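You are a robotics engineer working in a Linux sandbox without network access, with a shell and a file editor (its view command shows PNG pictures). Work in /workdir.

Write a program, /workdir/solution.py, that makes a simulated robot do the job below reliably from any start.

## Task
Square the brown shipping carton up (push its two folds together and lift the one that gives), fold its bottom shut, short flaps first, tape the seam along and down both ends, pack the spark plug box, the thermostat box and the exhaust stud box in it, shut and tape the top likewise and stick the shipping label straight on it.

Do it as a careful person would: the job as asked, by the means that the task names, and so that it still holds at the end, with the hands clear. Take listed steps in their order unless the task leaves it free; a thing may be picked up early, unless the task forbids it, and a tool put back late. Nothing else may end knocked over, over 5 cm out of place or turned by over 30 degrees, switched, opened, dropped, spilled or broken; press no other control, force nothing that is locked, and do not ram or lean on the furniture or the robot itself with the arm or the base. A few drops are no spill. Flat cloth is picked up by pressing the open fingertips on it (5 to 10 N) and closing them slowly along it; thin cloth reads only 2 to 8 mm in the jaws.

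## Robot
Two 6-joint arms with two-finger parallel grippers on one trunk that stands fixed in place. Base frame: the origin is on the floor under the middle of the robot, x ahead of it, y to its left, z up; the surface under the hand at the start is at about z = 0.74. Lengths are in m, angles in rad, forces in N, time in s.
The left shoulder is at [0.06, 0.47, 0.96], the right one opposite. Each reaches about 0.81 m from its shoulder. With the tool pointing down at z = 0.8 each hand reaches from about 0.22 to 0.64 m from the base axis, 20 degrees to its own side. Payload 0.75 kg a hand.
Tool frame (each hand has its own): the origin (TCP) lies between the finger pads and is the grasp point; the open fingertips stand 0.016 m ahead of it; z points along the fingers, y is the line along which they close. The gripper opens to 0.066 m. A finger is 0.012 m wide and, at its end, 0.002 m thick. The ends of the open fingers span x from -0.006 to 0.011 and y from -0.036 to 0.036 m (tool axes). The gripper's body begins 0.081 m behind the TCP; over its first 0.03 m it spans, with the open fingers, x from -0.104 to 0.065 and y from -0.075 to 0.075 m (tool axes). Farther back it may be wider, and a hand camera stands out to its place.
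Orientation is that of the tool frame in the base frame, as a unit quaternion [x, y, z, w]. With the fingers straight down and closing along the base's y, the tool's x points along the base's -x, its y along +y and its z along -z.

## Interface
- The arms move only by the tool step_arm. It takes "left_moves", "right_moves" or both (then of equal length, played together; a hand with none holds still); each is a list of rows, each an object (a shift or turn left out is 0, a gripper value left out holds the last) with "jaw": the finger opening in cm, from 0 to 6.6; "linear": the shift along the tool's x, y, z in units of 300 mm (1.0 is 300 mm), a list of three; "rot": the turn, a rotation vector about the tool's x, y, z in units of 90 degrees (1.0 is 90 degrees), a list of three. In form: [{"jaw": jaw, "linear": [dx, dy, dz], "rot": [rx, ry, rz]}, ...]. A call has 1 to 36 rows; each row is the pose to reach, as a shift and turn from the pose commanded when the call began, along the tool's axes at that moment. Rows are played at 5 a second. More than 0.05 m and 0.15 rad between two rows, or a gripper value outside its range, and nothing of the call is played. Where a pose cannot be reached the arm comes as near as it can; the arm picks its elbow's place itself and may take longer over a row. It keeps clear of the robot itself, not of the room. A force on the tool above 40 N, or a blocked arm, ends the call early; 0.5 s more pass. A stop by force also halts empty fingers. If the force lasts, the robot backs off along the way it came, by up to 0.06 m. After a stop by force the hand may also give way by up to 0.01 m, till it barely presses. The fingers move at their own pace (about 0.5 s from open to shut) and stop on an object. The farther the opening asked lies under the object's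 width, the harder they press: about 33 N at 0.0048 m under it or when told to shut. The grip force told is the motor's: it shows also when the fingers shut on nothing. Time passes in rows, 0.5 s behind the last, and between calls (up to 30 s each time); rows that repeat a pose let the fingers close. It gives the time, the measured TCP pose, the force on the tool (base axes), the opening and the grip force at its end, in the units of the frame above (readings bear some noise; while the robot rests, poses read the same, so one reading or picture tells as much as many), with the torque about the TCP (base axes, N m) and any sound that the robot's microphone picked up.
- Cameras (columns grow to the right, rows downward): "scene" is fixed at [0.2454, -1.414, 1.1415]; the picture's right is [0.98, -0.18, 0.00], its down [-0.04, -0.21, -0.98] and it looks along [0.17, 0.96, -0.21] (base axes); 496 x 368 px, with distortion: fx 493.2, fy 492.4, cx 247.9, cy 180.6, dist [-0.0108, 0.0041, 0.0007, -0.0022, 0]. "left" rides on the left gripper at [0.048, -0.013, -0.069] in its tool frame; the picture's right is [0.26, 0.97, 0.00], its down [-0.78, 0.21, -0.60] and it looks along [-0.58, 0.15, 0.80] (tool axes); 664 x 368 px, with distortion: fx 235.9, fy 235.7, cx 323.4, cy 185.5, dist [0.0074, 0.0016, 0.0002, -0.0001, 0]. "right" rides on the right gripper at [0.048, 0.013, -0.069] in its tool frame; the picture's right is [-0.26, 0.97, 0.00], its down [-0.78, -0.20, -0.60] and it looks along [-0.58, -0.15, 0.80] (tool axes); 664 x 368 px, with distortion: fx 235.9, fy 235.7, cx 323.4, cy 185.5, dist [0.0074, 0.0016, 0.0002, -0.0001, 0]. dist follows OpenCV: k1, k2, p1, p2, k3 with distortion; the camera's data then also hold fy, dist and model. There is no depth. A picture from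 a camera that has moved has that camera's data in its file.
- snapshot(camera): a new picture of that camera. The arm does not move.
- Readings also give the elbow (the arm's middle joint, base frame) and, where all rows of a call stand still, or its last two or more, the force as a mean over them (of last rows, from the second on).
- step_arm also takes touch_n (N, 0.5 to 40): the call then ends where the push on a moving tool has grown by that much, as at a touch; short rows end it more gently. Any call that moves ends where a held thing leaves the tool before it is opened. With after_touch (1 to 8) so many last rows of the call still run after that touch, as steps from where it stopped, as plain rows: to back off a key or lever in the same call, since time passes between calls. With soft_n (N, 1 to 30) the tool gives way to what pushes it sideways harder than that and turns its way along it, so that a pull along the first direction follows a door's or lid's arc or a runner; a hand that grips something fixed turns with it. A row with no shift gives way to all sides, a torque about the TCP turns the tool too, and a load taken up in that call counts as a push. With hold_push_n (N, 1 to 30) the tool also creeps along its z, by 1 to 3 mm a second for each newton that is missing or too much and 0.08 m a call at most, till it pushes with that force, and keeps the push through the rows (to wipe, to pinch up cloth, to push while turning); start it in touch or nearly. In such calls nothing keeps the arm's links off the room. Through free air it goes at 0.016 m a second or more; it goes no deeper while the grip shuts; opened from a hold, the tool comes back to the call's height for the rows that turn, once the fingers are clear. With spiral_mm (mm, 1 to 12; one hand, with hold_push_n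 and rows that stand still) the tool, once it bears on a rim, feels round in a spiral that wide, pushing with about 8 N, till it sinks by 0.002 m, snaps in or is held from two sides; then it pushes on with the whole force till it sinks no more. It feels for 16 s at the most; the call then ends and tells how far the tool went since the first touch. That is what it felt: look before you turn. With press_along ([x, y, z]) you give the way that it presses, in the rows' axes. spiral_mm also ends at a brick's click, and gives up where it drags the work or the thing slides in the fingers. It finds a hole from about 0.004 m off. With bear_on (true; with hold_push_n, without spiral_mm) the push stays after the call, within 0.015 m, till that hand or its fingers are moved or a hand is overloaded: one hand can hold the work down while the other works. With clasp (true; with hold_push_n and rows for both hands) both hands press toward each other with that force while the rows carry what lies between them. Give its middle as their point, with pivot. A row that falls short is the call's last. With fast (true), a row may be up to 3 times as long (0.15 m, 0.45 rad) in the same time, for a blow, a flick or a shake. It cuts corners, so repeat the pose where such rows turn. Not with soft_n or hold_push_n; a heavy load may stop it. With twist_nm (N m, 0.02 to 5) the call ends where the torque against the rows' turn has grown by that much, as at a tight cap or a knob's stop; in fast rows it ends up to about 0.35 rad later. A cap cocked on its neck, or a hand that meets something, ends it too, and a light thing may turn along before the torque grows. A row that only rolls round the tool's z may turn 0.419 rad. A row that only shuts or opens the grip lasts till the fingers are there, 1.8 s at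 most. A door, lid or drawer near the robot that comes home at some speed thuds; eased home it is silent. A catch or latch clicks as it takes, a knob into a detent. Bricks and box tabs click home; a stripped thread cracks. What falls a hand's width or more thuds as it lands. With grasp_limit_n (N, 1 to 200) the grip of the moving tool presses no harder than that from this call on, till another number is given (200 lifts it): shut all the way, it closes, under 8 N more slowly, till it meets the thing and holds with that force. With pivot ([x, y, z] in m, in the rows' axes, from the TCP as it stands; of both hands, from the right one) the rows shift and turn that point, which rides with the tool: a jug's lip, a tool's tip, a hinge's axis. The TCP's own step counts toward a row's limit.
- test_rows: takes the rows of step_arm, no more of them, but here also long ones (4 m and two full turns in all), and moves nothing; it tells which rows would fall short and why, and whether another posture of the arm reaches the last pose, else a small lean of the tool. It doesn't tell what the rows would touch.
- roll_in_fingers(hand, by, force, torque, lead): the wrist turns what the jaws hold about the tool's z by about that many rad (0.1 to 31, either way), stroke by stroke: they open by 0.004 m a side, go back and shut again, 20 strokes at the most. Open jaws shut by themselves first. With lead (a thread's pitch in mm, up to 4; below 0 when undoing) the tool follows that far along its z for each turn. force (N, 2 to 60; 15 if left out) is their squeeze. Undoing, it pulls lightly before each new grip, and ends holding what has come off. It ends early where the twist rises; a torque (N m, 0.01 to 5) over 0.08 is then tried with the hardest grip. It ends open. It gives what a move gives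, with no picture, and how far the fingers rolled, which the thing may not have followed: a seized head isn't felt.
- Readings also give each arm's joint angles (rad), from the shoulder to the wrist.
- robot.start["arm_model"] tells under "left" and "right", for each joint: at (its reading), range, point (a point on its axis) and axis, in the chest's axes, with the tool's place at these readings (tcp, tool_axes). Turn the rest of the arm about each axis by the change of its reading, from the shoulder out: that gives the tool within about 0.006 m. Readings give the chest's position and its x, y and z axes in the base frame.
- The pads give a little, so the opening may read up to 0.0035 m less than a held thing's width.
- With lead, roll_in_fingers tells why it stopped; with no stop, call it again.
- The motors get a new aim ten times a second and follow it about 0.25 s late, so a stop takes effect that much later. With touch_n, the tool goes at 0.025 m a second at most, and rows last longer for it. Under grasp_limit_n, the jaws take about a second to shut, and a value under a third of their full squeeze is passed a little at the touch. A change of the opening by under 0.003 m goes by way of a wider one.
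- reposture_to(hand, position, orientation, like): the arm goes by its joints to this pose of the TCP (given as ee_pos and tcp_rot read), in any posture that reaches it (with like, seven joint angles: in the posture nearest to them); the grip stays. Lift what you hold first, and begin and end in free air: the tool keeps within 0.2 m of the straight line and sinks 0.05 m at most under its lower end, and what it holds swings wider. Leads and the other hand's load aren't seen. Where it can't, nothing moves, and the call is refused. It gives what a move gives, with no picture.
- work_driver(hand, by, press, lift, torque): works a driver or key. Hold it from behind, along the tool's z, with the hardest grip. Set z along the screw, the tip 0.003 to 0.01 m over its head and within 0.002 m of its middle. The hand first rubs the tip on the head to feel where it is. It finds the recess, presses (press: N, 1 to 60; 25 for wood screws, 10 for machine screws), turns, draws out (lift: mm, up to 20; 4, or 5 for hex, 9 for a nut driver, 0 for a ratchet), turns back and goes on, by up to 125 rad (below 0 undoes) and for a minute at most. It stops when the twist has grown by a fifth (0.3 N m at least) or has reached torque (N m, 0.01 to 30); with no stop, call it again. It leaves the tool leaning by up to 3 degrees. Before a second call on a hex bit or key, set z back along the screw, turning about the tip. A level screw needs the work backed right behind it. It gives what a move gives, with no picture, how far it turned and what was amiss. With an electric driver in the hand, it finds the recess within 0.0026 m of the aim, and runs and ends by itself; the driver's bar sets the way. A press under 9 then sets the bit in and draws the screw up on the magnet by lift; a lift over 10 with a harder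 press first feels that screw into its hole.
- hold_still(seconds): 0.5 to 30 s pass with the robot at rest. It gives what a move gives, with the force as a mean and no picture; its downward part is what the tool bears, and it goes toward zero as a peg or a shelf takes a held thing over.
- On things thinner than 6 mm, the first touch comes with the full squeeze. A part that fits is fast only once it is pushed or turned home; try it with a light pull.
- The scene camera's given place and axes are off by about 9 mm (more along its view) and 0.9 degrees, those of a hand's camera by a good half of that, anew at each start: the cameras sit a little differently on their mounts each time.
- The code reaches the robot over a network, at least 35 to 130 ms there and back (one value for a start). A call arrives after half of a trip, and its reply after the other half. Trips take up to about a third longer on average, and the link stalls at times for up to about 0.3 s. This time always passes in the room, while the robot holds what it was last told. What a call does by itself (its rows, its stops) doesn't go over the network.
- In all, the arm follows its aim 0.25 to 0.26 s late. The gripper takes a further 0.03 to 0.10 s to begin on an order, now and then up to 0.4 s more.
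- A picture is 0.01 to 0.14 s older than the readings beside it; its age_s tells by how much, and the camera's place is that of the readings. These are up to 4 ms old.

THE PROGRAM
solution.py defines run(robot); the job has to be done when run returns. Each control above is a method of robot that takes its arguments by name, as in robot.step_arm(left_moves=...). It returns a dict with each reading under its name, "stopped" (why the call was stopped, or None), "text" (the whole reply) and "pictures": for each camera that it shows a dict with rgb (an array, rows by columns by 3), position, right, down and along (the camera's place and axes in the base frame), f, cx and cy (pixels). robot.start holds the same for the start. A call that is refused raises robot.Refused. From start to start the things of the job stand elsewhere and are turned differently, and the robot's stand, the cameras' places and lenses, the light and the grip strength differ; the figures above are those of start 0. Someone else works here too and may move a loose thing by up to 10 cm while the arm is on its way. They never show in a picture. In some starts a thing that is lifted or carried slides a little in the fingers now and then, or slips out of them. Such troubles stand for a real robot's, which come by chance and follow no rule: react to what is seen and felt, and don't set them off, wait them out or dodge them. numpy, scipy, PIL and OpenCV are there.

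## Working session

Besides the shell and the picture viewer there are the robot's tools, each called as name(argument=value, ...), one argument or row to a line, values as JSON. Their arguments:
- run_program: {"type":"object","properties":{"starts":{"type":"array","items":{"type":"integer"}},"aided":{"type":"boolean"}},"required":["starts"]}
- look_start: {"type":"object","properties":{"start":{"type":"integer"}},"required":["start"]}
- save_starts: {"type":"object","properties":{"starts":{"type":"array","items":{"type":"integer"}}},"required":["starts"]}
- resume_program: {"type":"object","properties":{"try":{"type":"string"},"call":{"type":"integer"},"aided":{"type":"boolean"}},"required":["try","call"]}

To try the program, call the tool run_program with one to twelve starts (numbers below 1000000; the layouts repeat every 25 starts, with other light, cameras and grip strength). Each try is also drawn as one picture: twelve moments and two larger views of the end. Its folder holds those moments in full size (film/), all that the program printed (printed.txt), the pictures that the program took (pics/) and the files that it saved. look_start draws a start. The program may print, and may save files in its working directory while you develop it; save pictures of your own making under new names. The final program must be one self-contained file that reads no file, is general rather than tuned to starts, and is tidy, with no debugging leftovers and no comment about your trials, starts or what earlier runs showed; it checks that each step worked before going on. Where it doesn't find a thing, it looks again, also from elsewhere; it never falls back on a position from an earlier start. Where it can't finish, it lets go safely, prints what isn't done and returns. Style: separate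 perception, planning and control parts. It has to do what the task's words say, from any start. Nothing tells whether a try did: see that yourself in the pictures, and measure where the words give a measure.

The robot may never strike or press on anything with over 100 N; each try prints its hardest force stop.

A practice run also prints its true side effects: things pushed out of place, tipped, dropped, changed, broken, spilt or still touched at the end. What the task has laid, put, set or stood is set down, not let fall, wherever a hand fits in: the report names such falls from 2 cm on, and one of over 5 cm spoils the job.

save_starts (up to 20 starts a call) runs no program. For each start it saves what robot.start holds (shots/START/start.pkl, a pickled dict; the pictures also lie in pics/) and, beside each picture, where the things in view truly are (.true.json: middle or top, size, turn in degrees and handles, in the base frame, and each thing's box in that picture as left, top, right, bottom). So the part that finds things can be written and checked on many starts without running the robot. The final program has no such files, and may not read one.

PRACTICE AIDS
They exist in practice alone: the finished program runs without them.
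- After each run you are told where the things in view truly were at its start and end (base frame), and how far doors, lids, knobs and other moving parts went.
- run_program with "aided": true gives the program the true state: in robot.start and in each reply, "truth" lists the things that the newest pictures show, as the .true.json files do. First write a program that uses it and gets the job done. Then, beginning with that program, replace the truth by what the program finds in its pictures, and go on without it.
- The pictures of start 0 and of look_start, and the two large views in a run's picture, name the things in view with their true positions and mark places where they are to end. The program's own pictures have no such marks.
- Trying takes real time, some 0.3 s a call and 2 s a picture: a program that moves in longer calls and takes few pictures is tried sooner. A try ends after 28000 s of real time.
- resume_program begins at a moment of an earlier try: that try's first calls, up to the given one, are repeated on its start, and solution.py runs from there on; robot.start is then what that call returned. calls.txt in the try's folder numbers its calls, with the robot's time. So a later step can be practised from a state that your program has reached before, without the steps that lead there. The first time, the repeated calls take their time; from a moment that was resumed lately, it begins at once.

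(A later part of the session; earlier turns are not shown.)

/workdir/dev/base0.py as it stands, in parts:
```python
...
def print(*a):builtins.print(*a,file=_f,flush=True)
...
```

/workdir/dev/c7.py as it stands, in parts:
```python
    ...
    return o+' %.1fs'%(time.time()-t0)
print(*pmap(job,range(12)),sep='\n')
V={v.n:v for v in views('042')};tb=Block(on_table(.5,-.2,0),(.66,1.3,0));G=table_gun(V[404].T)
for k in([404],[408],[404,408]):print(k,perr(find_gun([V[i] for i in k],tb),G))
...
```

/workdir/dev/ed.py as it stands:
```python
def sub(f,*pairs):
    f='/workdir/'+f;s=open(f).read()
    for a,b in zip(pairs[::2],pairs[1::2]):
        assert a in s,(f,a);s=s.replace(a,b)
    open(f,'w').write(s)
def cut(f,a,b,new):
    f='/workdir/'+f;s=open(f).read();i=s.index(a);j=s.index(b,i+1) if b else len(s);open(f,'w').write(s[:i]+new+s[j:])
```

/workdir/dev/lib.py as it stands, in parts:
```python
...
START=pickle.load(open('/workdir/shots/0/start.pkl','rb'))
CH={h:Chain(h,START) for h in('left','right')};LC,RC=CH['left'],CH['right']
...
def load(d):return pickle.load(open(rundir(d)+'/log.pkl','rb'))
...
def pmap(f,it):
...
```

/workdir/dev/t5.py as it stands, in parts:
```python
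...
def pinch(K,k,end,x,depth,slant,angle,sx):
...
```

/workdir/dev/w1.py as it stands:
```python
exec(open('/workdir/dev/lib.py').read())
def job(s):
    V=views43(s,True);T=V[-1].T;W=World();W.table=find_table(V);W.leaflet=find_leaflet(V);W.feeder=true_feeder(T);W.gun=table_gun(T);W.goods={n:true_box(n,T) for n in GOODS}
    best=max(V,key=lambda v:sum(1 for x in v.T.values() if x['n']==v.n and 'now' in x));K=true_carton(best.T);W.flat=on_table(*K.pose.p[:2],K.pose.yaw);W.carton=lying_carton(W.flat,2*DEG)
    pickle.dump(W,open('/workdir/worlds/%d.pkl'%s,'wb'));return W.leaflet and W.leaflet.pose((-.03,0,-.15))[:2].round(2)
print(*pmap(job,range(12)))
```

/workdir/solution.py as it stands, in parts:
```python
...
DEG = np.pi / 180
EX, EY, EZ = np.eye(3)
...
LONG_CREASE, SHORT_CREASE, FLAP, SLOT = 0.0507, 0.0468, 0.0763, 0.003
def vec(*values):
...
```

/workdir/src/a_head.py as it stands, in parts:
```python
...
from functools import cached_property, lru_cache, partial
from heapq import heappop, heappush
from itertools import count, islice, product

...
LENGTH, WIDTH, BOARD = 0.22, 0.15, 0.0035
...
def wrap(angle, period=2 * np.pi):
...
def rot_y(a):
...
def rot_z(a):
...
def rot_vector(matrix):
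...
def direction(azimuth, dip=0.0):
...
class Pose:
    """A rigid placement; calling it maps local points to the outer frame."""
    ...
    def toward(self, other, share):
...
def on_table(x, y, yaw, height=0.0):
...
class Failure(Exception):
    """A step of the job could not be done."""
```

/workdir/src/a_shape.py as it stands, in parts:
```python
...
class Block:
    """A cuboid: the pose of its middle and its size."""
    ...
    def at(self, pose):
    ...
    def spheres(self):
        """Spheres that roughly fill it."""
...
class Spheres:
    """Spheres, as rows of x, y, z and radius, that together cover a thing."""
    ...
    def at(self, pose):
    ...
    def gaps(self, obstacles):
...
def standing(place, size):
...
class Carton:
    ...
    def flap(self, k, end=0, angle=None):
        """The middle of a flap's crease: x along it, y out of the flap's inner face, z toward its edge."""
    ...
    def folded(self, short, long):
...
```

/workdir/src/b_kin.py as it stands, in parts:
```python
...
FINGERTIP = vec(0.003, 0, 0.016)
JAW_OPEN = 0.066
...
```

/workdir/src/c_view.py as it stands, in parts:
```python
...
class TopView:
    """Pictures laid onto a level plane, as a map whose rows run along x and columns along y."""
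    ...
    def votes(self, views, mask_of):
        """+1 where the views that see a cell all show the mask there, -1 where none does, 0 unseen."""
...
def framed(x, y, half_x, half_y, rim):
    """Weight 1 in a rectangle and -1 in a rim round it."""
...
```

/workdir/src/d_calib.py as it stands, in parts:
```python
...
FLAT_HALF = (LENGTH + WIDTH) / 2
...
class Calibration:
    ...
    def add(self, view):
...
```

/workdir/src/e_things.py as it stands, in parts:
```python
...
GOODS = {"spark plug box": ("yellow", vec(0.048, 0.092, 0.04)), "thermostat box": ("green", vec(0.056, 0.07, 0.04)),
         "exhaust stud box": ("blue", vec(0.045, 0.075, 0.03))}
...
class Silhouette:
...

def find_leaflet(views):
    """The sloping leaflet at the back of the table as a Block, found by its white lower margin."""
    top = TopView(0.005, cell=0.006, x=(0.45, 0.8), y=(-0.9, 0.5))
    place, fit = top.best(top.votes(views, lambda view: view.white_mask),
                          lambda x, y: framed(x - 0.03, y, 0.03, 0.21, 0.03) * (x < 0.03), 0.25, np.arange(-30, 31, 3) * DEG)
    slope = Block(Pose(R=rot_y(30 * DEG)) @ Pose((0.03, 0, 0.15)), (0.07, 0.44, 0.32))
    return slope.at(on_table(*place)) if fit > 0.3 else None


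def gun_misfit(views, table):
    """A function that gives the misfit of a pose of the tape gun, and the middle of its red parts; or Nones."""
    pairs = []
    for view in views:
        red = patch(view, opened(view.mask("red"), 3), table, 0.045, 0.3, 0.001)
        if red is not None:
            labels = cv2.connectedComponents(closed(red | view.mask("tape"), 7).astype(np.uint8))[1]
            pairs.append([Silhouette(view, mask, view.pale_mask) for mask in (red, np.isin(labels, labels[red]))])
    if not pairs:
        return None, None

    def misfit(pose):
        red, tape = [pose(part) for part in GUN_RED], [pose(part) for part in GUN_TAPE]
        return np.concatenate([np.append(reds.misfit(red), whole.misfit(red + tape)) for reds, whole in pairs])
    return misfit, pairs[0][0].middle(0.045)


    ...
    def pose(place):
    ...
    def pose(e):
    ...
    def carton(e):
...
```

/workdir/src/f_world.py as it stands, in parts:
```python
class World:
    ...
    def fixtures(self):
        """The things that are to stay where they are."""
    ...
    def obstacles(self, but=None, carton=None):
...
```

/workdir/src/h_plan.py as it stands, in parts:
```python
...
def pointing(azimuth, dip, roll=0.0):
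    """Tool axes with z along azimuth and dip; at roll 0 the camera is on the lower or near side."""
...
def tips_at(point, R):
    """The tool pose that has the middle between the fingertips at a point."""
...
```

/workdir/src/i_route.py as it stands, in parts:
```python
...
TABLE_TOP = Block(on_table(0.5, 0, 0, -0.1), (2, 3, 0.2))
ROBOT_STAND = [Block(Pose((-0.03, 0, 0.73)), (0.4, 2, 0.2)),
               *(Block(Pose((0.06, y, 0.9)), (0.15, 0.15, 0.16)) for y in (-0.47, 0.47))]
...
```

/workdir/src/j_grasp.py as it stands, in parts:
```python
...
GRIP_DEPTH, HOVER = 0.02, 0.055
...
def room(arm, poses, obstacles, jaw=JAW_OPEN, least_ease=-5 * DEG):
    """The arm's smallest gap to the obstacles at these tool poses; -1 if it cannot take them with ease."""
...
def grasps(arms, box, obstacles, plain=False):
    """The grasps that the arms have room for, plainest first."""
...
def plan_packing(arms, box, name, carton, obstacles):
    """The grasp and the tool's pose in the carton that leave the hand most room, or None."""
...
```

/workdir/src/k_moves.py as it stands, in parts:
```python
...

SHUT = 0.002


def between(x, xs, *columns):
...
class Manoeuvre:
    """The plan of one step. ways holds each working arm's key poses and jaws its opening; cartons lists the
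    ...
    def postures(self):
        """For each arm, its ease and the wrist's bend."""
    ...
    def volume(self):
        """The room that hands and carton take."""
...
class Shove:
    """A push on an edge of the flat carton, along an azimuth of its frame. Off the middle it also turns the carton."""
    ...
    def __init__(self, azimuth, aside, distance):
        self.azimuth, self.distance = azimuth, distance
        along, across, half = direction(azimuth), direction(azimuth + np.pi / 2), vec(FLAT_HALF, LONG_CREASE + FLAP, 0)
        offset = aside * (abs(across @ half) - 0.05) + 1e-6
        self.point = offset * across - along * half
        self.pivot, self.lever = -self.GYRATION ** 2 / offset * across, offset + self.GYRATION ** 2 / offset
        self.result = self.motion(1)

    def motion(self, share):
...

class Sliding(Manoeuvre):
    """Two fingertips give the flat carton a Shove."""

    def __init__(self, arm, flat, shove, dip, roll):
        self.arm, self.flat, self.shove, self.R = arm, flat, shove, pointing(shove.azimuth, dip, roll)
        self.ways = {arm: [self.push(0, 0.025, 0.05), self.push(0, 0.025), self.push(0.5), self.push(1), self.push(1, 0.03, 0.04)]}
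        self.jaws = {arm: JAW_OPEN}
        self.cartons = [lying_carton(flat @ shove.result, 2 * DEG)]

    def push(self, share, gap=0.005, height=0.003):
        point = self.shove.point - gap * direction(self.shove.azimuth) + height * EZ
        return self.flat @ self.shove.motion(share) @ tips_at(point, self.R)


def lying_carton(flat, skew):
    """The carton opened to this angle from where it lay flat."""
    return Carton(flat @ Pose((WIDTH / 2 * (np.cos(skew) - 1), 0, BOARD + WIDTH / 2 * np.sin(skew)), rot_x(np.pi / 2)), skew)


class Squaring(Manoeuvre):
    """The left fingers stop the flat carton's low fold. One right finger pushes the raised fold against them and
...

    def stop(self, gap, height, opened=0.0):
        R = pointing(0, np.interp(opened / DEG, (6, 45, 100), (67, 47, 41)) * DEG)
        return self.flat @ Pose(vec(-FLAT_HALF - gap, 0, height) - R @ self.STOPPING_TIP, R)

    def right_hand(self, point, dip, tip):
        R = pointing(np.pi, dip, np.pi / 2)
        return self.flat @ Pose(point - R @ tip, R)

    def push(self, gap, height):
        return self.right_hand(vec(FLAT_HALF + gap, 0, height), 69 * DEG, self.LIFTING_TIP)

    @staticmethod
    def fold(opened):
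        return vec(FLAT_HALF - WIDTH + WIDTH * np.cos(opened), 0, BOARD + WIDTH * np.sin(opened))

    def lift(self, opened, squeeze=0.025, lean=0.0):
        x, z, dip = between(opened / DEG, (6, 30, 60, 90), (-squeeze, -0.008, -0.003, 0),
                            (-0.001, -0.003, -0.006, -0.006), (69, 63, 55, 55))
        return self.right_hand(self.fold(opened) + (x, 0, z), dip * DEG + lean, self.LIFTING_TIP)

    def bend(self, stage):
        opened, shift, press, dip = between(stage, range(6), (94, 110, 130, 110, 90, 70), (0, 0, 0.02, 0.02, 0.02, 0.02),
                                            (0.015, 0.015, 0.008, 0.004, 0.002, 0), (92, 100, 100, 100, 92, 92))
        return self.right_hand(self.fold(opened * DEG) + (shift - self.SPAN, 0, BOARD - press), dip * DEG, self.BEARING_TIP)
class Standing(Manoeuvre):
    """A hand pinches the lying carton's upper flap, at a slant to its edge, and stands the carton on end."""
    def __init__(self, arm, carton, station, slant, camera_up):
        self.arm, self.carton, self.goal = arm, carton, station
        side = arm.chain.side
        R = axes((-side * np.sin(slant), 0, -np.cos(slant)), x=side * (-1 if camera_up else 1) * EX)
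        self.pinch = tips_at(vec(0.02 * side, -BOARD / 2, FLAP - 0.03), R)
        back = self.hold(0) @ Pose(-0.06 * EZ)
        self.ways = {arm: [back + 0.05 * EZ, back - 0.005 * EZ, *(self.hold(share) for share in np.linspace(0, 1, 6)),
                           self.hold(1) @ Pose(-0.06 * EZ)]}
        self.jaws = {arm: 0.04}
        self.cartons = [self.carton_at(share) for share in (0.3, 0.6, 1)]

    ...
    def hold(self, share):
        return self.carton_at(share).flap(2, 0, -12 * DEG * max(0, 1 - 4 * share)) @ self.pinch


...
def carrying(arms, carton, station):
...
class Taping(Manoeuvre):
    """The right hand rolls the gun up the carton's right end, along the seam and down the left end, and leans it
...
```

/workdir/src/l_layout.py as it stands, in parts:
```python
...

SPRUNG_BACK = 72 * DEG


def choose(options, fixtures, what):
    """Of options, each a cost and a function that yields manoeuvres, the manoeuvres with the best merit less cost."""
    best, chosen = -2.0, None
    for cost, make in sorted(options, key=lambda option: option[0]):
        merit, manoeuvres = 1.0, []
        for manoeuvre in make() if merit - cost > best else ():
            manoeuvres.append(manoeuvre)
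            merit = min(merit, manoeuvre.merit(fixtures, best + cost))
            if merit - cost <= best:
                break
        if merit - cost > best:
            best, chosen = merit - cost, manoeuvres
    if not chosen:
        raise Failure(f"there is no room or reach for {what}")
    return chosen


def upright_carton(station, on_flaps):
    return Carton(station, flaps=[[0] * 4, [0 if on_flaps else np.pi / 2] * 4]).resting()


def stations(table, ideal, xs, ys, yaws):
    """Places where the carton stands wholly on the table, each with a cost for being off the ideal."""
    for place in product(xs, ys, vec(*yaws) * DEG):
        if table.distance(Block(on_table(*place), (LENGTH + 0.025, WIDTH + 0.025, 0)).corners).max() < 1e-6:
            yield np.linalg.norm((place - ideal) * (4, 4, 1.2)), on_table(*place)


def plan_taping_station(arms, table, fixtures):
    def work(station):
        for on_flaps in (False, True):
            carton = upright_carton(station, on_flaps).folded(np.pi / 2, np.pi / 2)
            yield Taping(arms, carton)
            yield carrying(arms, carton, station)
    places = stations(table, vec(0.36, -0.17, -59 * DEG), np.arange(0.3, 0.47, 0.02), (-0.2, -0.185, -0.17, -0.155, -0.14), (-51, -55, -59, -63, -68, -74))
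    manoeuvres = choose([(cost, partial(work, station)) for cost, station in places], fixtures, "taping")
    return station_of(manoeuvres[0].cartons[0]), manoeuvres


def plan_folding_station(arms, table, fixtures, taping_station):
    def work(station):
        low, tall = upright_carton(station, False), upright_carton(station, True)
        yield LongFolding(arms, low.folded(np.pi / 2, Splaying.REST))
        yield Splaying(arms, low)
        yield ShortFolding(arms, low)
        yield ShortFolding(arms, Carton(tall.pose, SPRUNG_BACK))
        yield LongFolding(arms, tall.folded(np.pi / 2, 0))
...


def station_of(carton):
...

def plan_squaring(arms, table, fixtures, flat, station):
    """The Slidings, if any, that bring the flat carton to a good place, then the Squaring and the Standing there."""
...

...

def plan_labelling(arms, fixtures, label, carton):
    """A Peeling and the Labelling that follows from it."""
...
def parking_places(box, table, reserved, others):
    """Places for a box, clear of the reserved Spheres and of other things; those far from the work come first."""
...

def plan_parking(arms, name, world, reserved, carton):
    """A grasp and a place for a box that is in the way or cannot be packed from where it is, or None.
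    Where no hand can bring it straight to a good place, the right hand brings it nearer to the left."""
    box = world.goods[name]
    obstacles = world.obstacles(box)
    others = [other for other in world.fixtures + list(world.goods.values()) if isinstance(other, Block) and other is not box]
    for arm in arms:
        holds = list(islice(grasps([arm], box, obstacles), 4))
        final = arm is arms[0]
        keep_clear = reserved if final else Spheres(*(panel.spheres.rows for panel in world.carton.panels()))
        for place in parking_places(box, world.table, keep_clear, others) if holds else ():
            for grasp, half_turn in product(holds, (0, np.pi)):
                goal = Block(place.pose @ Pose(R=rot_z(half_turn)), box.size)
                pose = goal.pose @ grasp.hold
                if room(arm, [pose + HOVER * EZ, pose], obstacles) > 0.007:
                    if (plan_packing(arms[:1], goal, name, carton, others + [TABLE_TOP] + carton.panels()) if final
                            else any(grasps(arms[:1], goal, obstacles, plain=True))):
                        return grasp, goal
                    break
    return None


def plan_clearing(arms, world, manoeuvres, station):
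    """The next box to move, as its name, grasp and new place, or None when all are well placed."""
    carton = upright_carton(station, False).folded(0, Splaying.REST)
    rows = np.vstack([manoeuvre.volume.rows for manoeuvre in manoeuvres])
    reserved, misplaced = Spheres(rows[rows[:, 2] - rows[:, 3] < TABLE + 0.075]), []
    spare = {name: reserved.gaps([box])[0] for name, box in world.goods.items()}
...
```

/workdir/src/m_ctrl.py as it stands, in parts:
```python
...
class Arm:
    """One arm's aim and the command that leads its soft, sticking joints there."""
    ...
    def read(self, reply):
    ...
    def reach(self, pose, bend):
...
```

```bash
cd /workdir; export OMP_NUM_THREADS=1; cat > /tmp/e.py <<'E'
exec(open('/workdir/dev/ed.py').read())
sub('src/i_route.py','Block(Pose((-0.03, 0, 0.73)), (0.4, 2, 0.2))','Block(Pose((-0.03, 0, 0.795)), (0.4, 1.2, 0.07))')
cut('src/k_moves.py','class Sliding','    def push(self, share','''class Sliding(Manoeuvre):
    """Two fingertips give the flat carton a Shove."""

    def __init__(self, arm, flat, shove, dip, roll):
        self.arm, self.flat, self.shove, self.R = arm, flat, shove, pointing(shove.azimuth, dip, roll)
        self.ways = {arm: [self.push(0, 0.02, 0.06), self.push(0, 0.02), self.push(1), self.push(1, 0.025, 0.05)]}
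        self.jaws = {arm: JAW_OPEN}

''')
cut('src/l_layout.py','def plan_squaring','def plan_labelling','''def plan_standing(arms, fixtures, carton, station):
    def work(arm, slant, camera_up):
        yield Standing(arm, carton, station, slant * DEG, camera_up)
    grips = ((30, False), (20, False), (10, False), (42, True), (30, True), (20, True))
    options = [(0.005 * abs(slant - 30), partial(work, arm, slant, up)) for arm in arms for slant, up in grips]
    return choose(options, fixtures, "standing the carton up")[0]


def erecting(arms, fixtures, flat, station):
    """The manoeuvres that take the carton from where it lies flat to its station."""
    yield Squaring(arms, flat)
    yield plan_standing(arms, fixtures, Squaring.result(flat), station)


def plan_squaring_station(arms, table, fixtures, station):
    places = stations(table, vec(0.37, -0.18, -90 * DEG), np.arange(0.35, 0.47, 0.02), (-0.22, -0.2, -0.18, -0.16), (-96, -90, -84, -76))
    manoeuvres = choose([(cost, partial(erecting, arms, fixtures, flat, station)) for cost, flat in places], fixtures, "squaring")
    return manoeuvres[0].flat, manoeuvres


def plan_sliding(arms, world, flat, goal):
    """Slidings that bring the flat carton near the goal, by a best-first search."""
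    def off(pose):
        return np.linalg.norm([*(pose.p - goal.p), 0.2 * wrap(pose.yaw - goal.yaw)])

    def sliding(start, shove):
        ways = (Sliding(arm, start, shove, dip * DEG, roll) for dip in (75, 95, 60, 110, 125) for roll in (0, np.pi) for arm in arms)
        return next((way for way in ways if way.merit(world.fixtures, 0.3) > 0.3), None)

    def has_room(pose):
        sheet = Block(pose, (2 * FLAT_HALF, 2 * (LONG_CREASE + FLAP), 0.002)).spheres
        return min(sheet.gaps(world.fixtures[len(ROBOT_STAND):]).min(), 0.012 - world.table.distance(pose.p - 0.07 * EX))

    shoves = [Shove(edge * np.pi / 2, aside, distance) for edge in range(4) for aside in (-1, -0.4, 0, 0.4, 1)
              for distance in (0.02, 0.04, 0.065, 0.1)]
    queue, order, hopeless, best = [], count(), set(), (off(flat), [])
    least_room = min(0.01, has_room(flat) - 0.002)

    def branch(start, slidings):
        for shove in shoves:
            heappush(queue, (off(start @ shove.result) + 0.022 * len(slidings), next(order), start, shove, slidings))
    branch(flat, [])
    for _ in range(900):
        if not queue or best[0] < 0.018:
            break
        _, _, start, shove, slidings = heappop(queue)
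        end, kind = start @ shove.result, (start, shove.azimuth, shove.lever)
        if kind in hopeless or has_room(end) < least_room:
            continue
        way = sliding(start, shove)
        if way:
            best = min(best, (off(end) + 0.002 * len(slidings), slidings + [way]), key=lambda entry: entry[0])
            branch(end, slidings + [way])
        elif shove.distance < 0.05:
            hopeless.add(kind)
    for way in best[1]:
        way.cartons = [lying_carton(way.flat @ way.shove.result, 2 * DEG)]
    return best[1]


''')
cut('src/l_layout.py','def choose','def upright_carton','''def appraise(make, fixtures, at_least):
    """The least merit of the manoeuvres that a function yields, and those; it gives up below at_least."""
    merit, manoeuvres = 1.0, []
    try:
        for manoeuvre in make():
            manoeuvres.append(manoeuvre)
            merit = min(merit, manoeuvre.merit(fixtures, at_least))
            if merit <= at_least:
                break
    except Failure:
        merit = -np.inf
    return merit, manoeuvres


def choose(options, fixtures, what):
    """Of options, each a cost and a function that yields manoeuvres, the manoeuvres with the best merit less cost."""
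    best, chosen = -2.5, None
    for cost, make in sorted(options, key=lambda option: option[0]):
        if 1 - cost > best:
            merit, manoeuvres = appraise(make, fixtures, best + cost)
            if merit - cost > best:
                best, chosen = merit - cost, manoeuvres
    if not chosen:
        raise Failure(f"there is no room or reach for {what}")
    return chosen


''')
sub('src/l_layout.py','SPRUNG_BACK = 72 * DEG\n\n\n','')
sub('src/k_moves.py','SHUT = 0.002\n','SHUT = 0.002\nSPRUNG_BACK = 72 * DEG\n','''    def stop(self, gap''','''    @staticmethod
    def result(flat):
        return lying_carton(flat @ Pose(0.025 * EX), SPRUNG_BACK)

    def stop(self, gap''')
sub('src/e_things.py','x=(0.45, 0.8), y=(-0.9, 0.5))','x=(0.45, 0.8), y=(-0.75, 0.1))')
E
python3 /tmp/e.py; cat > dev/w2.py <<'E'
exec(open('/workdir/dev/lib.py').read())
def pl(P):return '(%.2f %.2f %d)'%(*P.p[:2],round(P.yaw/DEG))
def job(s):
    W=pickle.load(open('/workdir/worlds/%d.pkl'%s,'rb'));arms=[Arm(n,START) for n in CH];F=W.fixtures;o='%d '%s;t0=time.time()
    me=lambda M:','.join('%.1f'%min(1,m.merit(F)) for m in M).replace('1.0','1')
    try:
        B,mb=plan_taping_station(arms,W.table,F);o+='B'+pl(B)+me(mb)
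        A,ma=plan_folding_station(arms,W.table,F,B);o+=' A'+pl(A)+me(ma)
        G,ms=plan_squaring_station(arms,W.table,F,A);o+=' flat'+pl(W.flat)+'%.1f'%appraise(partial(erecting,arms,F,W.flat,A),F,-9)[0]+'>'+pl(G)+me(ms)+' %.0fs\n    '%(time.time()-t0)
        S=plan_sliding(arms,W,W.flat,G);o+=' '.join('%s%d%s'%(m.arm.name[0],round(m.shove.azimuth/DEG),pl(m.flat@m.shove.result)) for m in S)
        for k in range(7 if os.environ.get('PARK') else 0):
            p=plan_clearing(arms,W,mb+ma+ms+S,A)
            if not p:break
            o+='\n    '*(k==0)+' %s %s t%d %s'%(p[0][:2],p[1].arm.name[0],round(p[1].tilt/DEG),pl(p[2].pose));W.goods[p[0]]=p[2]
    except Failure as e:o+=' FAIL %s'%e
    return o+' %.0fs'%(time.time()-t0)
print(*pmap(job,list(map(int,sys.argv[1:])) or sorted(int(f[:-4]) for f in os.listdir('/workdir/worlds'))),sep='\n')
E
python3 dev/w1.py; PARK=1 timeout 550 python3 dev/w2.py
```

```text
[ 0.67 -0.38] [ 0.67 -0.26] [ 0.67 -0.22] [ 0.8  -0.21] [ 0.66 -0.25] [ 0.65 -0.33] [ 0.67 -0.43] [ 0.6  -0.31] [ 0.63 -0.26] [ 0.7  -0.25] [ 0.8  -0.14] [ 0.64 -0.26]
0 B(0.38 -0.17 -63)0.3,0.8,0.7,0.2 A(0.36 0.02 -75)0.7,0.7,1,1,1,0.8,1 flat(0.45 -0.28 -76)-inf>(0.39 -0.18 -90)1,0.3 5s
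    r180(0.43 -0.18 -76) r270(0.38 -0.19 -90)
     th l t0 (0.40 0.33 90) sp l t0 (0.52 0.33 90) ex l t10 (0.43 0.23 120) 11s
1 B(0.36 -0.20 -68)0.6,0.9,0.4,0.4 A(0.36 0.02 -75)0.7,0.7,1,1,1,0.9,1 flat(0.44 -0.18 -109)-inf>(0.39 -0.20 -90)0.8,0.3 6s
    r270(0.39 -0.17 -96) l0(0.39 -0.21 -90)
     th l t0 (0.37 0.38 0) ex l t0 (0.25 0.40 90) sp l t0 (0.50 0.40 -90) 12s
2 B(0.38 -0.17 -63)0.3,0.8,0.7,0.2 A(0.36 0.02 -75)0.7,0.7,1,1,1,0.8,1 flat(0.40 -0.15 -101)-0.3>(0.41 -0.18 -96)0.6,0.5 6s
    l0(0.40 -0.19 -96)
     th l t0 (0.37 0.38 0) ex l t0 (0.50 0.38 -90) 10s
3 B(0.42 -0.18 -68)0.2,0.8,-0.3,0.9 A(0.42 0.00 -67)-0.6,1,0.5,0.2,-0.3,0.1,0.2 flat(0.46 -0.25 -99)-inf>(0.39 -0.18 -90)1,0.2 4s
    r270(0.36 -0.23 -99) r180(0.37 -0.17 -91) r90(0.39 -0.17 -91)
     th l t0 (0.34 0.38 90) sp l t20 (0.46 0.40 -90) FAIL there is no way to put the exhaust stud box aside 90s
4 B(0.36 -0.20 -68)0.6,0.9,0.4,0.4 A(0.36 0.02 -75)0.7,0.7,1,1,1,0.9,1 flat(0.48 -0.25 -87)-inf>(0.39 -0.20 -90)0.8,0.3 5s
    r270(0.38 -0.25 -87) r180(0.38 -0.19 -95) r90(0.39 -0.19 -90)
     ex l t0 (0.37 0.38 90) th r t42 (0.26 0.20 0) 10s
5 B(0.36 -0.20 -68)0.6,0.9,0.4,0.4 A(0.36 0.02 -75)0.7,0.7,1,1,1,0.9,1 flat(0.40 -0.20 -70)-inf>(0.41 -0.18 -96)0.6,0.5 7s
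    r90(0.44 -0.19 -95) r270(0.40 -0.19 -95)
     th l t0 (0.37 0.38 0) sp l t0 (0.50 0.40 -90) 11s
6 B(0.36 -0.20 -68)0.6,0.9,0.4,0.4 A(0.36 0.02 -75)0.7,0.6,1,1,1,0.9,1 flat(0.39 -0.31 -129)-inf>(0.37 -0.18 -90)0.3,0.1 5s
    r270(0.32 -0.27 -108) r180(0.34 -0.18 -95) r90(0.37 -0.18 -86)
     ex l t0 (0.40 0.29 90) th l t0 (0.50 0.28 0) sp l t20 (0.61 0.21 -60) 10s
7 B(0.36 -0.20 -68)0.6,0.9,0.4,0.4 A(0.36 0.02 -75)0.7,0.7,1,1,1,0.9,1 flat(0.39 -0.21 -87)-0.3>(0.39 -0.18 -90)0.4,0.3 5s
    r180(0.39 -0.17 -92)
     th l t0 (0.37 0.38 0) sp l t0 (0.50 0.40 -90) ex r t-42 (0.26 0.20 0) 12s
8 B(0.38 -0.17 -63)0.3,0.8,0.7,0.2 A(0.36 0.02 -75)0.7,0.7,1,1,1,0.8,1 flat(0.35 -0.13 -91)-0.0>(0.41 -0.18 -96)0.5,0.5 4s
    r90(0.41 -0.13 -91) l0(0.41 -0.17 -96)
     sp l t0 (0.26 0.44 -90) th l t0 (0.38 0.44 -90) 9s
9 B(0.38 -0.17 -63)0.3,0.6,0.7,0.2 A(0.36 0.02 -75)0.7,0.7,1,1,1,0.6,1 flat(0.43 -0.18 -104)-inf>(0.41 -0.18 -96)0.6,0.5 4s
    r270(0.40 -0.18 -96)
     sp l t0 (0.31 0.44 -90) ex l t0 (0.43 0.44 -90) 9s
10 B(0.36 -0.20 -68)0.6,0.9,0.4,0.4 A(0.36 0.02 -75)0.7,0.7,1,1,1,0.9,1 flat(0.29 -0.24 -86)-inf>(0.39 -0.18 -90)1,0.3 6s
    r0(0.29 -0.26 -91) r180(0.29 -0.19 -91)
     th l t0 (0.40 0.33 90) ex l t0 (0.52 0.33 90) sp l t20 (0.61 0.32 0) 20s
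11 B(0.36 -0.20 -68)0.6,0.9,0.4,0.4 A(0.36 0.02 -75)0.7,0.7,1,1,1,0.9,1 flat(0.40 -0.20 -63)-inf>(0.39 -0.20 -90)0.3,0.3 5s
    r270(0.36 -0.21 -88) r90(0.40 -0.21 -88)
     sp l t0 (0.37 0.40 90) ex l t0 (0.25 0.40 -90) 9s
```

```bash
cd /workdir; export OMP_NUM_THREADS=1; cat > /tmp/e.py <<'E'
exec(open('/workdir/dev/ed.py').read())
sub('src/k_moves.py','''        back = self.hold(0) @ Pose(-0.06 * EZ)
        self.ways = {arm: [back + 0.05 * EZ, back - 0.005 * EZ, *(self.hold(share) for share in np.linspace(0, 1, 6)),
                           self.hold(1) @ Pose(-0.06 * EZ)]}
        self.jaws = {arm: 0.04}''','''        astride = tips_at(carton.flap(2)(self.pinch(FINGERTIP)) - 0.005 * EZ, self.hold(0).R)
        self.ways = {arm: [astride @ Pose(-0.06 * EZ) - 0.02 * EZ, astride, *(self.hold(share) for share in np.linspace(0, 1, 6)),
                           self.hold(1) @ Pose(-0.06 * EZ)]}
        self.jaws = {arm: 0.055}''','-12 * DEG * max(0, 1 - 4 * share)','-26 * DEG * max(0, 1 - 3 * share)')
sub('src/l_layout.py','''        if kind in hopeless or has_room(end) < least_room:
            continue
        way = sliding(start, shove)
        if way:
''','''        cell = tuple(np.round(vec(*end.p[:2], 0.2 * end.yaw) / 0.025))
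        if kind in done or cell in done or has_room(end) < least_room:
            continue
        way = sliding(start, shove)
        if way:
            done.add(cell)
''','hopeless','done','range(900)','range(6000)')
cut('src/e_things.py','def find_leaflet','def gun_misfit','''def find_leaflet(views, table):
    """The sloping leaflet at the back of the table as a Block, found by its white lower margin; or None."""
    top = TopView(0.005, cell=0.006, x=(table.pose.p[0], table.pose.p[0] + 0.22), y=(-0.75, 0.1))
    place, fit = top.best(top.votes(views, lambda view: view.white_mask),
                          lambda x, y: framed(x - 0.015, y, 0.015, 0.21, 0.03) * (x < 0.03), 0.25, np.arange(-30, 31, 3) * DEG)
    slope = Block(Pose(R=rot_y(30 * DEG)) @ Pose((0.03, 0, 0.15)), (0.07, 0.44, 0.32))
    return slope.at(on_table(*place)) if fit > 0.15 else None


''')
sub('dev/w1.py','find_leaflet(V)','find_leaflet(V,W.table)','[:2].round(2)',"[:2].round(2),T.get('leaflet',{}).get('centre'),T.get('leaflet',{}).get('yaw')",'range(12)))',"range(12)),sep='\\n')")
E
python3 /tmp/e.py; python3 dev/w1.py; python3 dev/w2.py 10 0 6 2; cat > /tmp/a.py <<'E'
exec(open('/workdir/dev/lib.py').read())
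W=pickle.load(open('/workdir/worlds/3.pkl','rb'));arms=[Arm(n,START) for n in CH];F=W.fixtures
W.goods['thermostat box']=standing((.34,.38,90*DEG),GOODS['thermostat box'][1]);W.goods['spark plug box']=standing((.46,.40,90*DEG),GOODS['spark plug box'][1])
b=W.goods['exhaust stud box'];o=W.obstacles(b)
for g in islice(grasps(arms,b,o),6):
    print(g.arm.name,g.tilt/DEG,(rot_vector(g.box.pose.R.T@g.pose.R@g.hold.R.T)/DEG).round(),[round(room(g.arm,[standing((.56,.3,y*DEG),b.size).pose@g.hold],o),3) for y in range(0,360,30)])
E
python3 /tmp/a.py
```

```text
(array([ 0.67, -0.38]), [0.767, -0.367, 0.873], -80.0)
(array([ 0.66, -0.26]), [0.759, -0.25, 0.873], -90.0)
(array([ 0.67, -0.22]), [0.765, -0.228, 0.873], -98.0)
(array([ 0.84, -0.55]), [0.852, -0.297, 0.873], -95.0)
(array([ 0.66, -0.25]), [0.759, -0.25, 0.873], -90.0)
(array([ 0.65, -0.33]), [0.735, -0.314, 0.873], -88.0)
(array([ 0.66, -0.43]), [0.757, -0.43, 0.873], -94.0)
(array([ 0.6 , -0.31]), [0.697, -0.307, 0.873], -91.0)
(array([ 0.63, -0.26]), None, None)
(array([ 0.7 , -0.25]), None, None)
(array([ 0.74, -0.26]), [0.764, -0.337, 0.873], -88.0)
(array([ 0.64, -0.26]), None, None)
10 B(0.36 -0.20 -68)0.6,0.9,0.4,0.4 A(0.36 0.02 -75)0.7,0.7,1,1,1,0.9,1 flat(0.29 -0.24 -86)-inf>(0.39 -0.18 -90)1,0.8 5s
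    r0(0.28 -0.27 -96) r180(0.30 -0.17 -96) r180(0.29 -0.13 -80) r0(0.31 -0.22 -80) r0(0.31 -0.25 -90) r180(0.32 -0.19 -99) r180(0.32 -0.16 -89) 25s
0 B(0.38 -0.17 -63)0.3,0.8,0.7,0.2 A(0.36 0.02 -75)0.7,0.7,1,1,1,0.8,1 flat(0.45 -0.28 -76)-inf>(0.39 -0.18 -90)1,0.8 4s
    r180(0.43 -0.18 -76) r270(0.38 -0.19 -90) 4s
6 B(0.36 -0.20 -68)0.6,0.9,0.4,0.4 A(0.36 0.02 -75)0.7,0.6,1,1,1,0.9,1 flat(0.39 -0.31 -129)-inf>(0.35 -0.18 -90)1,0.6 3s
    r270(0.32 -0.27 -108) r180(0.34 -0.18 -95) r180(0.34 -0.16 -92) l0(0.34 -0.18 -89) 3s
2 B(0.38 -0.17 -63)0.3,0.8,0.7,0.2 A(0.36 0.02 -75)0.7,0.7,1,1,1,0.8,1 flat(0.40 -0.15 -101)-0.3>(0.39 -0.18 -90)1,0.8 4s
    l0(0.40 -0.18 -92) 4s
left 42.0 [ -0.  -0. -25.] [-1.0, -1.0, -1.0, -1.0, -1.0, -1.0, np.float64(0.014), np.float64(-0.003), np.float64(0.005), np.float64(0.014), np.float64(0.014), np.float64(0.014)]
left -42.0 [  0.   0. -25.] [-1.0, -1.0, -1.0, -1.0, -1.0, -1.0, np.float64(0.01), np.float64(-0.007), np.float64(-0.008), np.float64(0.014), np.float64(0.014), np.float64(0.014)]
left 50.0 [  0.  -0. -25.] [-1.0, -1.0, -1.0, -1.0, -1.0, -1.0, np.float64(0.005), np.float64(-0.017), np.float64(-0.001), np.float64(0.014), np.float64(0.014), np.float64(0.014)]
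left -50.0 [  0.  -0. -25.] [-1.0, -1.0, -1.0, -1.0, -1.0, -1.0, np.float64(-0.001), np.float64(-0.011), np.float64(-0.03), np.float64(0.01), np.float64(0.01), np.float64(0.01)]
left 34.0 [ -2. -10. -25.] [-1.0, -1.0, -1.0, -1.0, -1.0, np.float64(0.014), np.float64(0.014), np.float64(0.01), np.float64(0.014), np.float64(0.014), np.float64(0.014), np.float64(0.014)]
left -34.0 [ -2. -10. -25.] [-1.0, -1.0, -1.0, -1.0, -1.0, np.float64(0.014), np.float64(0.014), np.float64(0.014), np.float64(0.014), np.float64(0.014), np.float64(0.014), np.float64(0.014)]
```

```bash
cd /workdir; export OMP_NUM_THREADS=1; cat > /tmp/a.py <<'E'
exec(open('/workdir/dev/lib.py').read())
W=pickle.load(open('/workdir/worlds/10.pkl','rb'));arms=[Arm(n,START) for n in CH];F=W.fixtures
for fl,aside in(((.29,-.2,-110),1),((.29,-.2,-110),-1),((.29,-.2,-68),1),((.29,-.2,-68),-1)):
  P=on_table(fl[0],fl[1],fl[2]*DEG);sh=Shove(np.pi/2,aside,.04);print(fl,P(sh.point).round(3))
  for a in arms:
    print('  ',a.name[0],[(dip,round(max(-99,S.postures[a][0]/DEG)),round(S.volume.gaps(F).min()*1e3)) for dip in(75,95,110,125) for roll in(0,np.pi) for S in [Sliding(a,P,sh,dip*DEG,roll)]])
E
python3 /tmp/a.py
```

```text
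(0.29, -0.2, -110) [ 0.217 -0.03   0.74 ]
   l [(75, 18, -30), (75, 19, -31), (95, 6, -7), (95, 8, -13), (110, -99, 5), (110, -99, 6), (125, -99, 15), (125, -99, 15)]
   r [(75, 17, -30), (75, 17, -31), (95, 20, -7), (95, 20, -13), (110, 18, 5), (110, 19, 6), (125, 14, 15), (125, 15, 15)]
(0.29, -0.2, -110) [ 0.124 -0.283  0.74 ]
   l [(75, -99, -46), (75, -99, -45), (95, -99, -46), (95, -99, -46), (110, -99, -45), (110, -99, -45), (125, -99, -40), (125, -99, -44)]
   r [(75, 10, -46), (75, 10, -45), (95, 9, -46), (95, 9, -46), (110, 19, -45), (110, 11, -45), (125, 23, -40), (125, 18, -44)]
(0.29, -0.2, -68) [ 0.122 -0.122  0.74 ]
   l [(75, -99, -46), (75, -99, -45), (95, -99, -46), (95, -99, -46), (110, -99, -45), (110, -99, -45), (125, -99, -45), (125, -99, -45)]
   r [(75, 20, -46), (75, 20, -45), (95, 30, -46), (95, 29, -46), (110, 26, -45), (110, 24, -45), (125, 19, -45), (125, 16, -45)]
(0.29, -0.2, -68) [ 0.223 -0.373  0.74 ]
   l [(75, -99, -26), (75, -99, -60), (95, -99, -6), (95, -99, -28), (110, -99, 9), (110, -99, 9), (125, -99, 20), (125, -99, 20)]
   r [(75, -99, -26), (75, -99, -60), (95, 13, -6), (95, -99, -28), (110, 27, 9), (110, -99, 9), (125, 31, 20), (125, -99, 20)]
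```

```bash
cd /workdir; export OMP_NUM_THREADS=1; cat > /tmp/e.py <<'E'
exec(open('/workdir/dev/ed.py').read())
sub('src/k_moves.py','[self.push(0, 0.02, 0.06), self.push(0, 0.02), self.push(1), self.push(1, 0.025, 0.05)]','[self.push(0, 0.016, 0.06), self.push(0, 0.016), self.push(1), self.push(1, 0.02, 0.05)]','(abs(across @ half) - 0.05)','(abs(across @ half) - 0.047)')
sub('src/l_layout.py','(75, 95, 60, 110, 125)','(75, 95, 60, 112, 132)','''            heappush(queue, (off(start @ shove.result) + 0.022 * len(slidings),''','''            heappush(queue, (off(start @ shove.result) + 0.035 * len(slidings),''','best[0] < 0.018','best[0] < 0.022')
cut('src/l_layout.py','def plan_parking','def plan_clearing','''def plan_parking(arms, name, world, reserved, carton):
    """A grasp and a place for a box that is in the way or cannot be packed from where it is, or None.
    Where the left hand cannot bring it straight to a good place, it is first brought within easy reach."""
    box, left = world.goods[name], arms[:1]
    obstacles = world.obstacles(box)
    others = [other for other in world.fixtures + list(world.goods.values()) if isinstance(other, Block) and other is not box]

    def packable(goal):
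        return plan_packing(left, goal, name, carton, others + [TABLE_TOP] + carton.panels())

    def handy(goal):
        return any(grasps(left, goal, obstacles, plain=True))
    panels = Spheres(*(panel.spheres.rows for panel in world.carton.panels()))
    for arm, keep_clear, suits in [(arms[0], reserved, packable)] + [(arm, panels, handy) for arm in arms if not handy(box)]:
        holds = list(islice(grasps([arm], box, obstacles), 4))
        for place in parking_places(box, world.table, keep_clear, others)[:600:2] if holds else ():
            for grasp, half_turn in product(holds, (0, np.pi)):
                goal = Block(place.pose @ Pose(R=rot_z(half_turn)), box.size)
                pose = goal.pose @ grasp.hold
                if room(arm, [pose + HOVER * EZ, pose], obstacles) > 0.007:
                    if suits(goal):
                        return grasp, goal
                    break
    return None


''')
E
python3 /tmp/e.py; PARK=1 python3 dev/w2.py 10 3
```

```text
10 B(0.36 -0.20 -68)0.6,0.9,0.4,0.4 A(0.36 0.02 -75)0.7,0.7,1,1,1,0.9,1 flat(0.29 -0.24 -86)-inf>(0.39 -0.18 -90)1,0.8 5s
    r180(0.27 -0.18 -61) r90(0.28 -0.17 -51) r0(0.30 -0.21 -67) r0(0.31 -0.27 -92) r180(0.32 -0.17 -92)
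     th l t0 (0.40 0.33 90) ex l t0 (0.52 0.33 90) sp l t20 (0.61 0.32 0) 32s
3 B(0.42 -0.18 -68)0.2,0.8,-0.3,0.9 A(0.42 0.00 -67)-0.6,1,0.5,0.2,-0.3,0.1,0.2 flat(0.46 -0.25 -99)-inf>(0.39 -0.18 -90)1,0.2 4s
    r270(0.40 -0.24 -99) r180(0.40 -0.18 -90)
     th l t0 (0.34 0.38 90) sp l t20 (0.46 0.40 -90) ex l t42 (0.56 0.38 0) FAIL there is no way to put the exhaust stud box aside 70s
```

```bash
cd /workdir; export OMP_NUM_THREADS=1; cat > /tmp/e.py <<'E'
exec(open('/workdir/dev/ed.py').read())
cut('src/k_moves.py','class Sliding','def lying_carton','''class Sliding(Manoeuvre):
    """Two fingertips that brush the table give the flat carton a Shove."""

    def __init__(self, arm, flat, shove, dip, roll):
        self.arm, self.flat, self.shove, self.R = arm, flat, shove, pointing(shove.azimuth, dip, roll)
        self.goal = flat @ shove.result
        self.ways = {arm: [self.push(0, 0.018) + 0.07 * EZ, self.push(0, 0.018), self.push(1), self.push(1, 0.02) + 0.05 * EZ]}
        self.jaws = {arm: JAW_OPEN}

    def push(self, share, gap=0.005):
        point = self.shove.point - gap * direction(self.shove.azimuth) - 0.001 * EZ
        return self.flat @ self.shove.motion(share) @ tips_at(point, self.R)


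class Shifting(Manoeuvre):
    """Both hands press lightly on the flat carton's folds and slide it between them."""
    last = 1

    def __init__(self, arms, flat, goal, dips):
        self.flat, self.goal, self.dips = flat, goal, dict(zip(arms, vec(*dips) * DEG))
        self.ways = {arm: [self.clasp(arm, 0, 0.015) + 0.07 * EZ, self.clasp(arm, 0, 0.012), self.clasp(arm, 0.5),
                           self.clasp(arm, 1), self.clasp(arm, 1, 0.02)] for arm in arms}
        self.jaws = dict.fromkeys(arms, JAW_OPEN)

    def clasp(self, arm, stage, gap=0.0):
        R = pointing(np.pi * (arm.name == "right"), self.dips[arm])
        return self.flat.toward(self.goal, stage) @ tips_at(vec(-arm.chain.side * (FLAT_HALF + 0.005 + gap), 0, -0.001), R)


''')
cut('src/l_layout.py','def plan_sliding','def plan_labelling','''def plan_sliding(arms, world, flat, goal):
    """A Shifting that takes the flat carton to the goal; where the hands cannot do that, a Sliding toward it."""
    def off(pose):
        return np.linalg.norm([*(pose.p - goal.p), 0.2 * wrap(pose.yaw - goal.yaw)])

    def spare(pose):
        sheet = Block(pose, (2 * FLAT_HALF, 2 * (LONG_CREASE + FLAP), 0.002)).spheres
        return min(0.012, sheet.gaps(world.fixtures[len(ROBOT_STAND):]).min()) - world.table.distance(pose.p - 0.06 * EX)

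    def ways():
        yield from (Shifting(arms, flat, goal, dips) for dips in product((70, 58), (90, 75, 105, 60)))
        shoves = [Shove(edge * np.pi / 2, aside, distance) for edge in range(4) for aside in (-1, -0.4, 0, 0.4, 1)
                  for distance in (0.025, 0.045, 0.07, 0.1)]
        for shove in sorted(shoves, key=lambda shove: off(flat @ shove.result)):
            if spare(flat @ shove.result) > spare(flat) - 0.002:
                yield from (Sliding(arm, flat, shove, dip * DEG, roll)
                            for dip in (75, 95, 60, 112, 130) for roll in (0, np.pi) for arm in arms)
    for way in ways():
        if way.merit(world.fixtures, 0.1) > 0.1:
            return way
    raise Failure("the flat carton cannot be brought within reach")


def slidings(arms, world, flat, goal):
    """The room that it takes to bring the flat carton to the goal, as manoeuvres."""
    for _ in range(4):
        way = plan_sliding(arms, world, flat, goal)
        swept = Manoeuvre(way.ways, way.jaws)
        swept.cartons = [lying_carton(flat.toward(way.goal, share), 2 * DEG) for share in (0.5, 1)]
        yield swept
        flat = way.goal
        if flat is goal:
            break


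''')
cut('src/l_layout.py','def stations','def plan_folding_station','''def stations(table, ideal, xs, ys, yaws):
    """Places for the carton on the table, each with a cost for being off the ideal and for a corner that overhangs."""
    for place in product(xs, ys, vec(*yaws) * DEG):
        overhang = table.distance(Block(on_table(*place), (LENGTH + 0.02, WIDTH + 0.02, 0)).corners).max()
        if overhang < 0.04:
            yield np.linalg.norm((place - ideal) * (4, 4, 1.2)) + 12 * overhang, on_table(*place)


def plan_taping_station(arms, table, fixtures):
    def work(station):
        for on_flaps in (False, True):
            carton = upright_carton(station, on_flaps).folded(np.pi / 2, np.pi / 2)
            taping = Taping(arms, carton)
            yield from (taping, taping.steadying, carrying(arms, carton, station))
    places = stations(table, vec(0.36, -0.17, -59 * DEG), np.arange(0.34, 0.45, 0.02), np.arange(-0.2, -0.13, 0.015), (-55, -59, -63, -68))
    manoeuvres = choose([(cost, partial(work, station)) for cost, station in places], fixtures, "taping")
    return station_of(manoeuvres[0].cartons[0]), manoeuvres


''')
sub('src/a_head.py','from heapq import heappop, heappush\n','','count, islice','islice')
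sub('dev/w2.py',"S=plan_sliding(arms,W,W.flat,G);o+=' '.join('%s%d%s'%(m.arm.name[0],round(m.shove.azimuth/DEG),pl(m.flat@m.shove.result)) for m in S)","S=list(slidings(arms,W,W.flat,G));o+=' '.join('%s%s'%(''.join(a.name[0] for a in m.ways),pl(m.cartons[1].pose)) for m in S)","plan_taping_station(arms,W.table,F)","plan_taping_station(arms,W.table,F[:-1])","me=lambda M:","me=lambda M,F=F:","me(mb)","me(mb,F[:-1])","o+='\\n    '*(k==0)+","o+=")
E
python3 /tmp/e.py; PARK=1 python3 dev/w2.py
```

```text
0 B(0.38 -0.17 -63)0.3,0.7,0.8,0.7,0.4,0.2 A(0.36 0.02 -75)0.7,0.7,1,1,1,0.8,1 flat(0.45 -0.28 -76)-inf>(0.39 -0.18 -90)1,0.8 4s
    lr(0.39 -0.18 -90) th l t0 (0.40 0.33 90) sp l t0 (0.52 0.33 90) ex l t10 (0.43 0.23 120) 10s
1 B(0.38 -0.17 -63)0.3,0.7,0.8,0.7,0.4,0.2 A(0.36 0.02 -75)0.7,0.7,1,1,1,0.8,1 flat(0.44 -0.18 -109)-inf>(0.39 -0.20 -90)0.8,0.8 4s
    r(0.39 -0.17 -94) lr(0.39 -0.20 -90) th l t0 (0.37 0.38 0) ex l t0 (0.25 0.40 90) sp l t0 (0.50 0.40 -90) 12s
2 B(0.38 -0.17 -63)0.3,0.7,0.8,0.7,0.4,0.2 A(0.36 0.02 -75)0.7,0.7,1,1,1,0.8,1 flat(0.40 -0.15 -101)-0.3>(0.39 -0.18 -90)1,0.8 4s
    lr(0.39 -0.18 -90) th l t0 (0.37 0.38 0) ex l t0 (0.50 0.38 -90) 10s
3 B(0.40 -0.15 -63)0.2,0.5,0.7,-0.0,0.2,0.5 A(0.39 0.00 -67)0.7,1,0.9,1,0.9,0.6,0.8 flat(0.46 -0.25 -99)-inf>(0.39 -0.18 -90)1,0.8 3s
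    r(0.39 -0.24 -99) lr(0.39 -0.18 -90) sp l t20 (0.35 0.40 -90) ex l t42 (0.46 0.38 0) FAIL there is no way to put the exhaust stud box aside 100s
4 B(0.38 -0.17 -63)0.3,0.7,0.8,0.7,0.4,0.2 A(0.36 0.02 -75)0.7,0.7,1,1,1,0.8,1 flat(0.48 -0.25 -87)-inf>(0.39 -0.20 -90)0.8,0.8 4s
    r(0.38 -0.25 -87) lr(0.39 -0.20 -90) ex l t0 (0.37 0.38 90) th r t42 (0.26 0.20 0) 9s
5 B(0.38 -0.17 -63)0.3,0.7,0.8,0.7,0.4,0.2 A(0.36 0.02 -75)0.7,0.7,1,1,1,0.8,1 flat(0.40 -0.20 -70)-inf>(0.39 -0.18 -90)1,0.8 5s
    lr(0.39 -0.18 -90) th l t0 (0.37 0.38 0) sp l t0 (0.50 0.40 -90) 10s
6 B(0.38 -0.17 -63)0.3,0.7,0.8,0.7,0.4,0.2 A(0.36 0.02 -75)0.7,0.6,1,1,1,0.8,1 flat(0.39 -0.31 -129)-inf>(0.35 -0.18 -90)1,0.6 4s
    r(0.32 -0.27 -108) r(0.34 -0.18 -94) lr(0.35 -0.18 -90) ex l t0 (0.40 0.29 90) th l t0 (0.50 0.28 0) sp l t20 (0.61 0.21 -60) 11s
7 B(0.38 -0.17 -63)0.3,0.7,0.8,0.7,0.4,0.2 A(0.36 0.02 -75)0.7,0.7,1,1,1,0.8,1 flat(0.39 -0.21 -87)-0.4>(0.39 -0.20 -90)1,0.8 5s
    lr(0.39 -0.20 -90) th l t0 (0.37 0.38 0) sp l t0 (0.50 0.40 -90) ex r t-42 (0.26 0.20 0) 12s
8 B(0.38 -0.17 -63)0.3,0.7,0.8,0.7,0.4,0.2 A(0.36 0.02 -75)0.7,0.7,1,1,1,0.8,1 flat(0.35 -0.13 -91)0.6>(0.39 -0.16 -90)0.8,0.8 4s
    lr(0.39 -0.16 -90) sp l t0 (0.28 0.44 -90) th l t0 (0.40 0.44 -90) 10s
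9 B(0.38 -0.17 -63)0.3,0.7,0.8,0.7,0.4,0.2 A(0.36 0.02 -75)0.7,0.7,1,1,1,0.6,1 flat(0.43 -0.18 -104)-inf>(0.39 -0.18 -90)1,0.8 4s
    r(0.37 -0.18 -90) lr(0.39 -0.18 -90) sp l t0 (0.31 0.44 -90) ex l t0 (0.43 0.44 -90) 10s
10 B(0.38 -0.17 -63)0.3,0.7,0.8,0.7,0.4,0.2 A(0.36 0.02 -75)0.7,0.7,1,1,1,0.8,1 flat(0.29 -0.24 -86)-inf>(0.39 -0.18 -90)1,0.8 5s
    lr(0.39 -0.18 -90) th l t0 (0.40 0.33 90) ex l t0 (0.52 0.33 90) sp l t20 (0.61 0.32 0) 12s
11 B(0.38 -0.17 -63)0.3,0.7,0.8,0.7,0.4,0.2 A(0.36 0.02 -75)0.7,0.7,1,1,1,0.8,1 flat(0.40 -0.20 -63)-inf>(0.37 -0.18 -90)1,0.6 4s
    lr(0.37 -0.18 -90) sp l t0 (0.37 0.40 90) ex l t0 (0.25 0.40 -90) 9s
```

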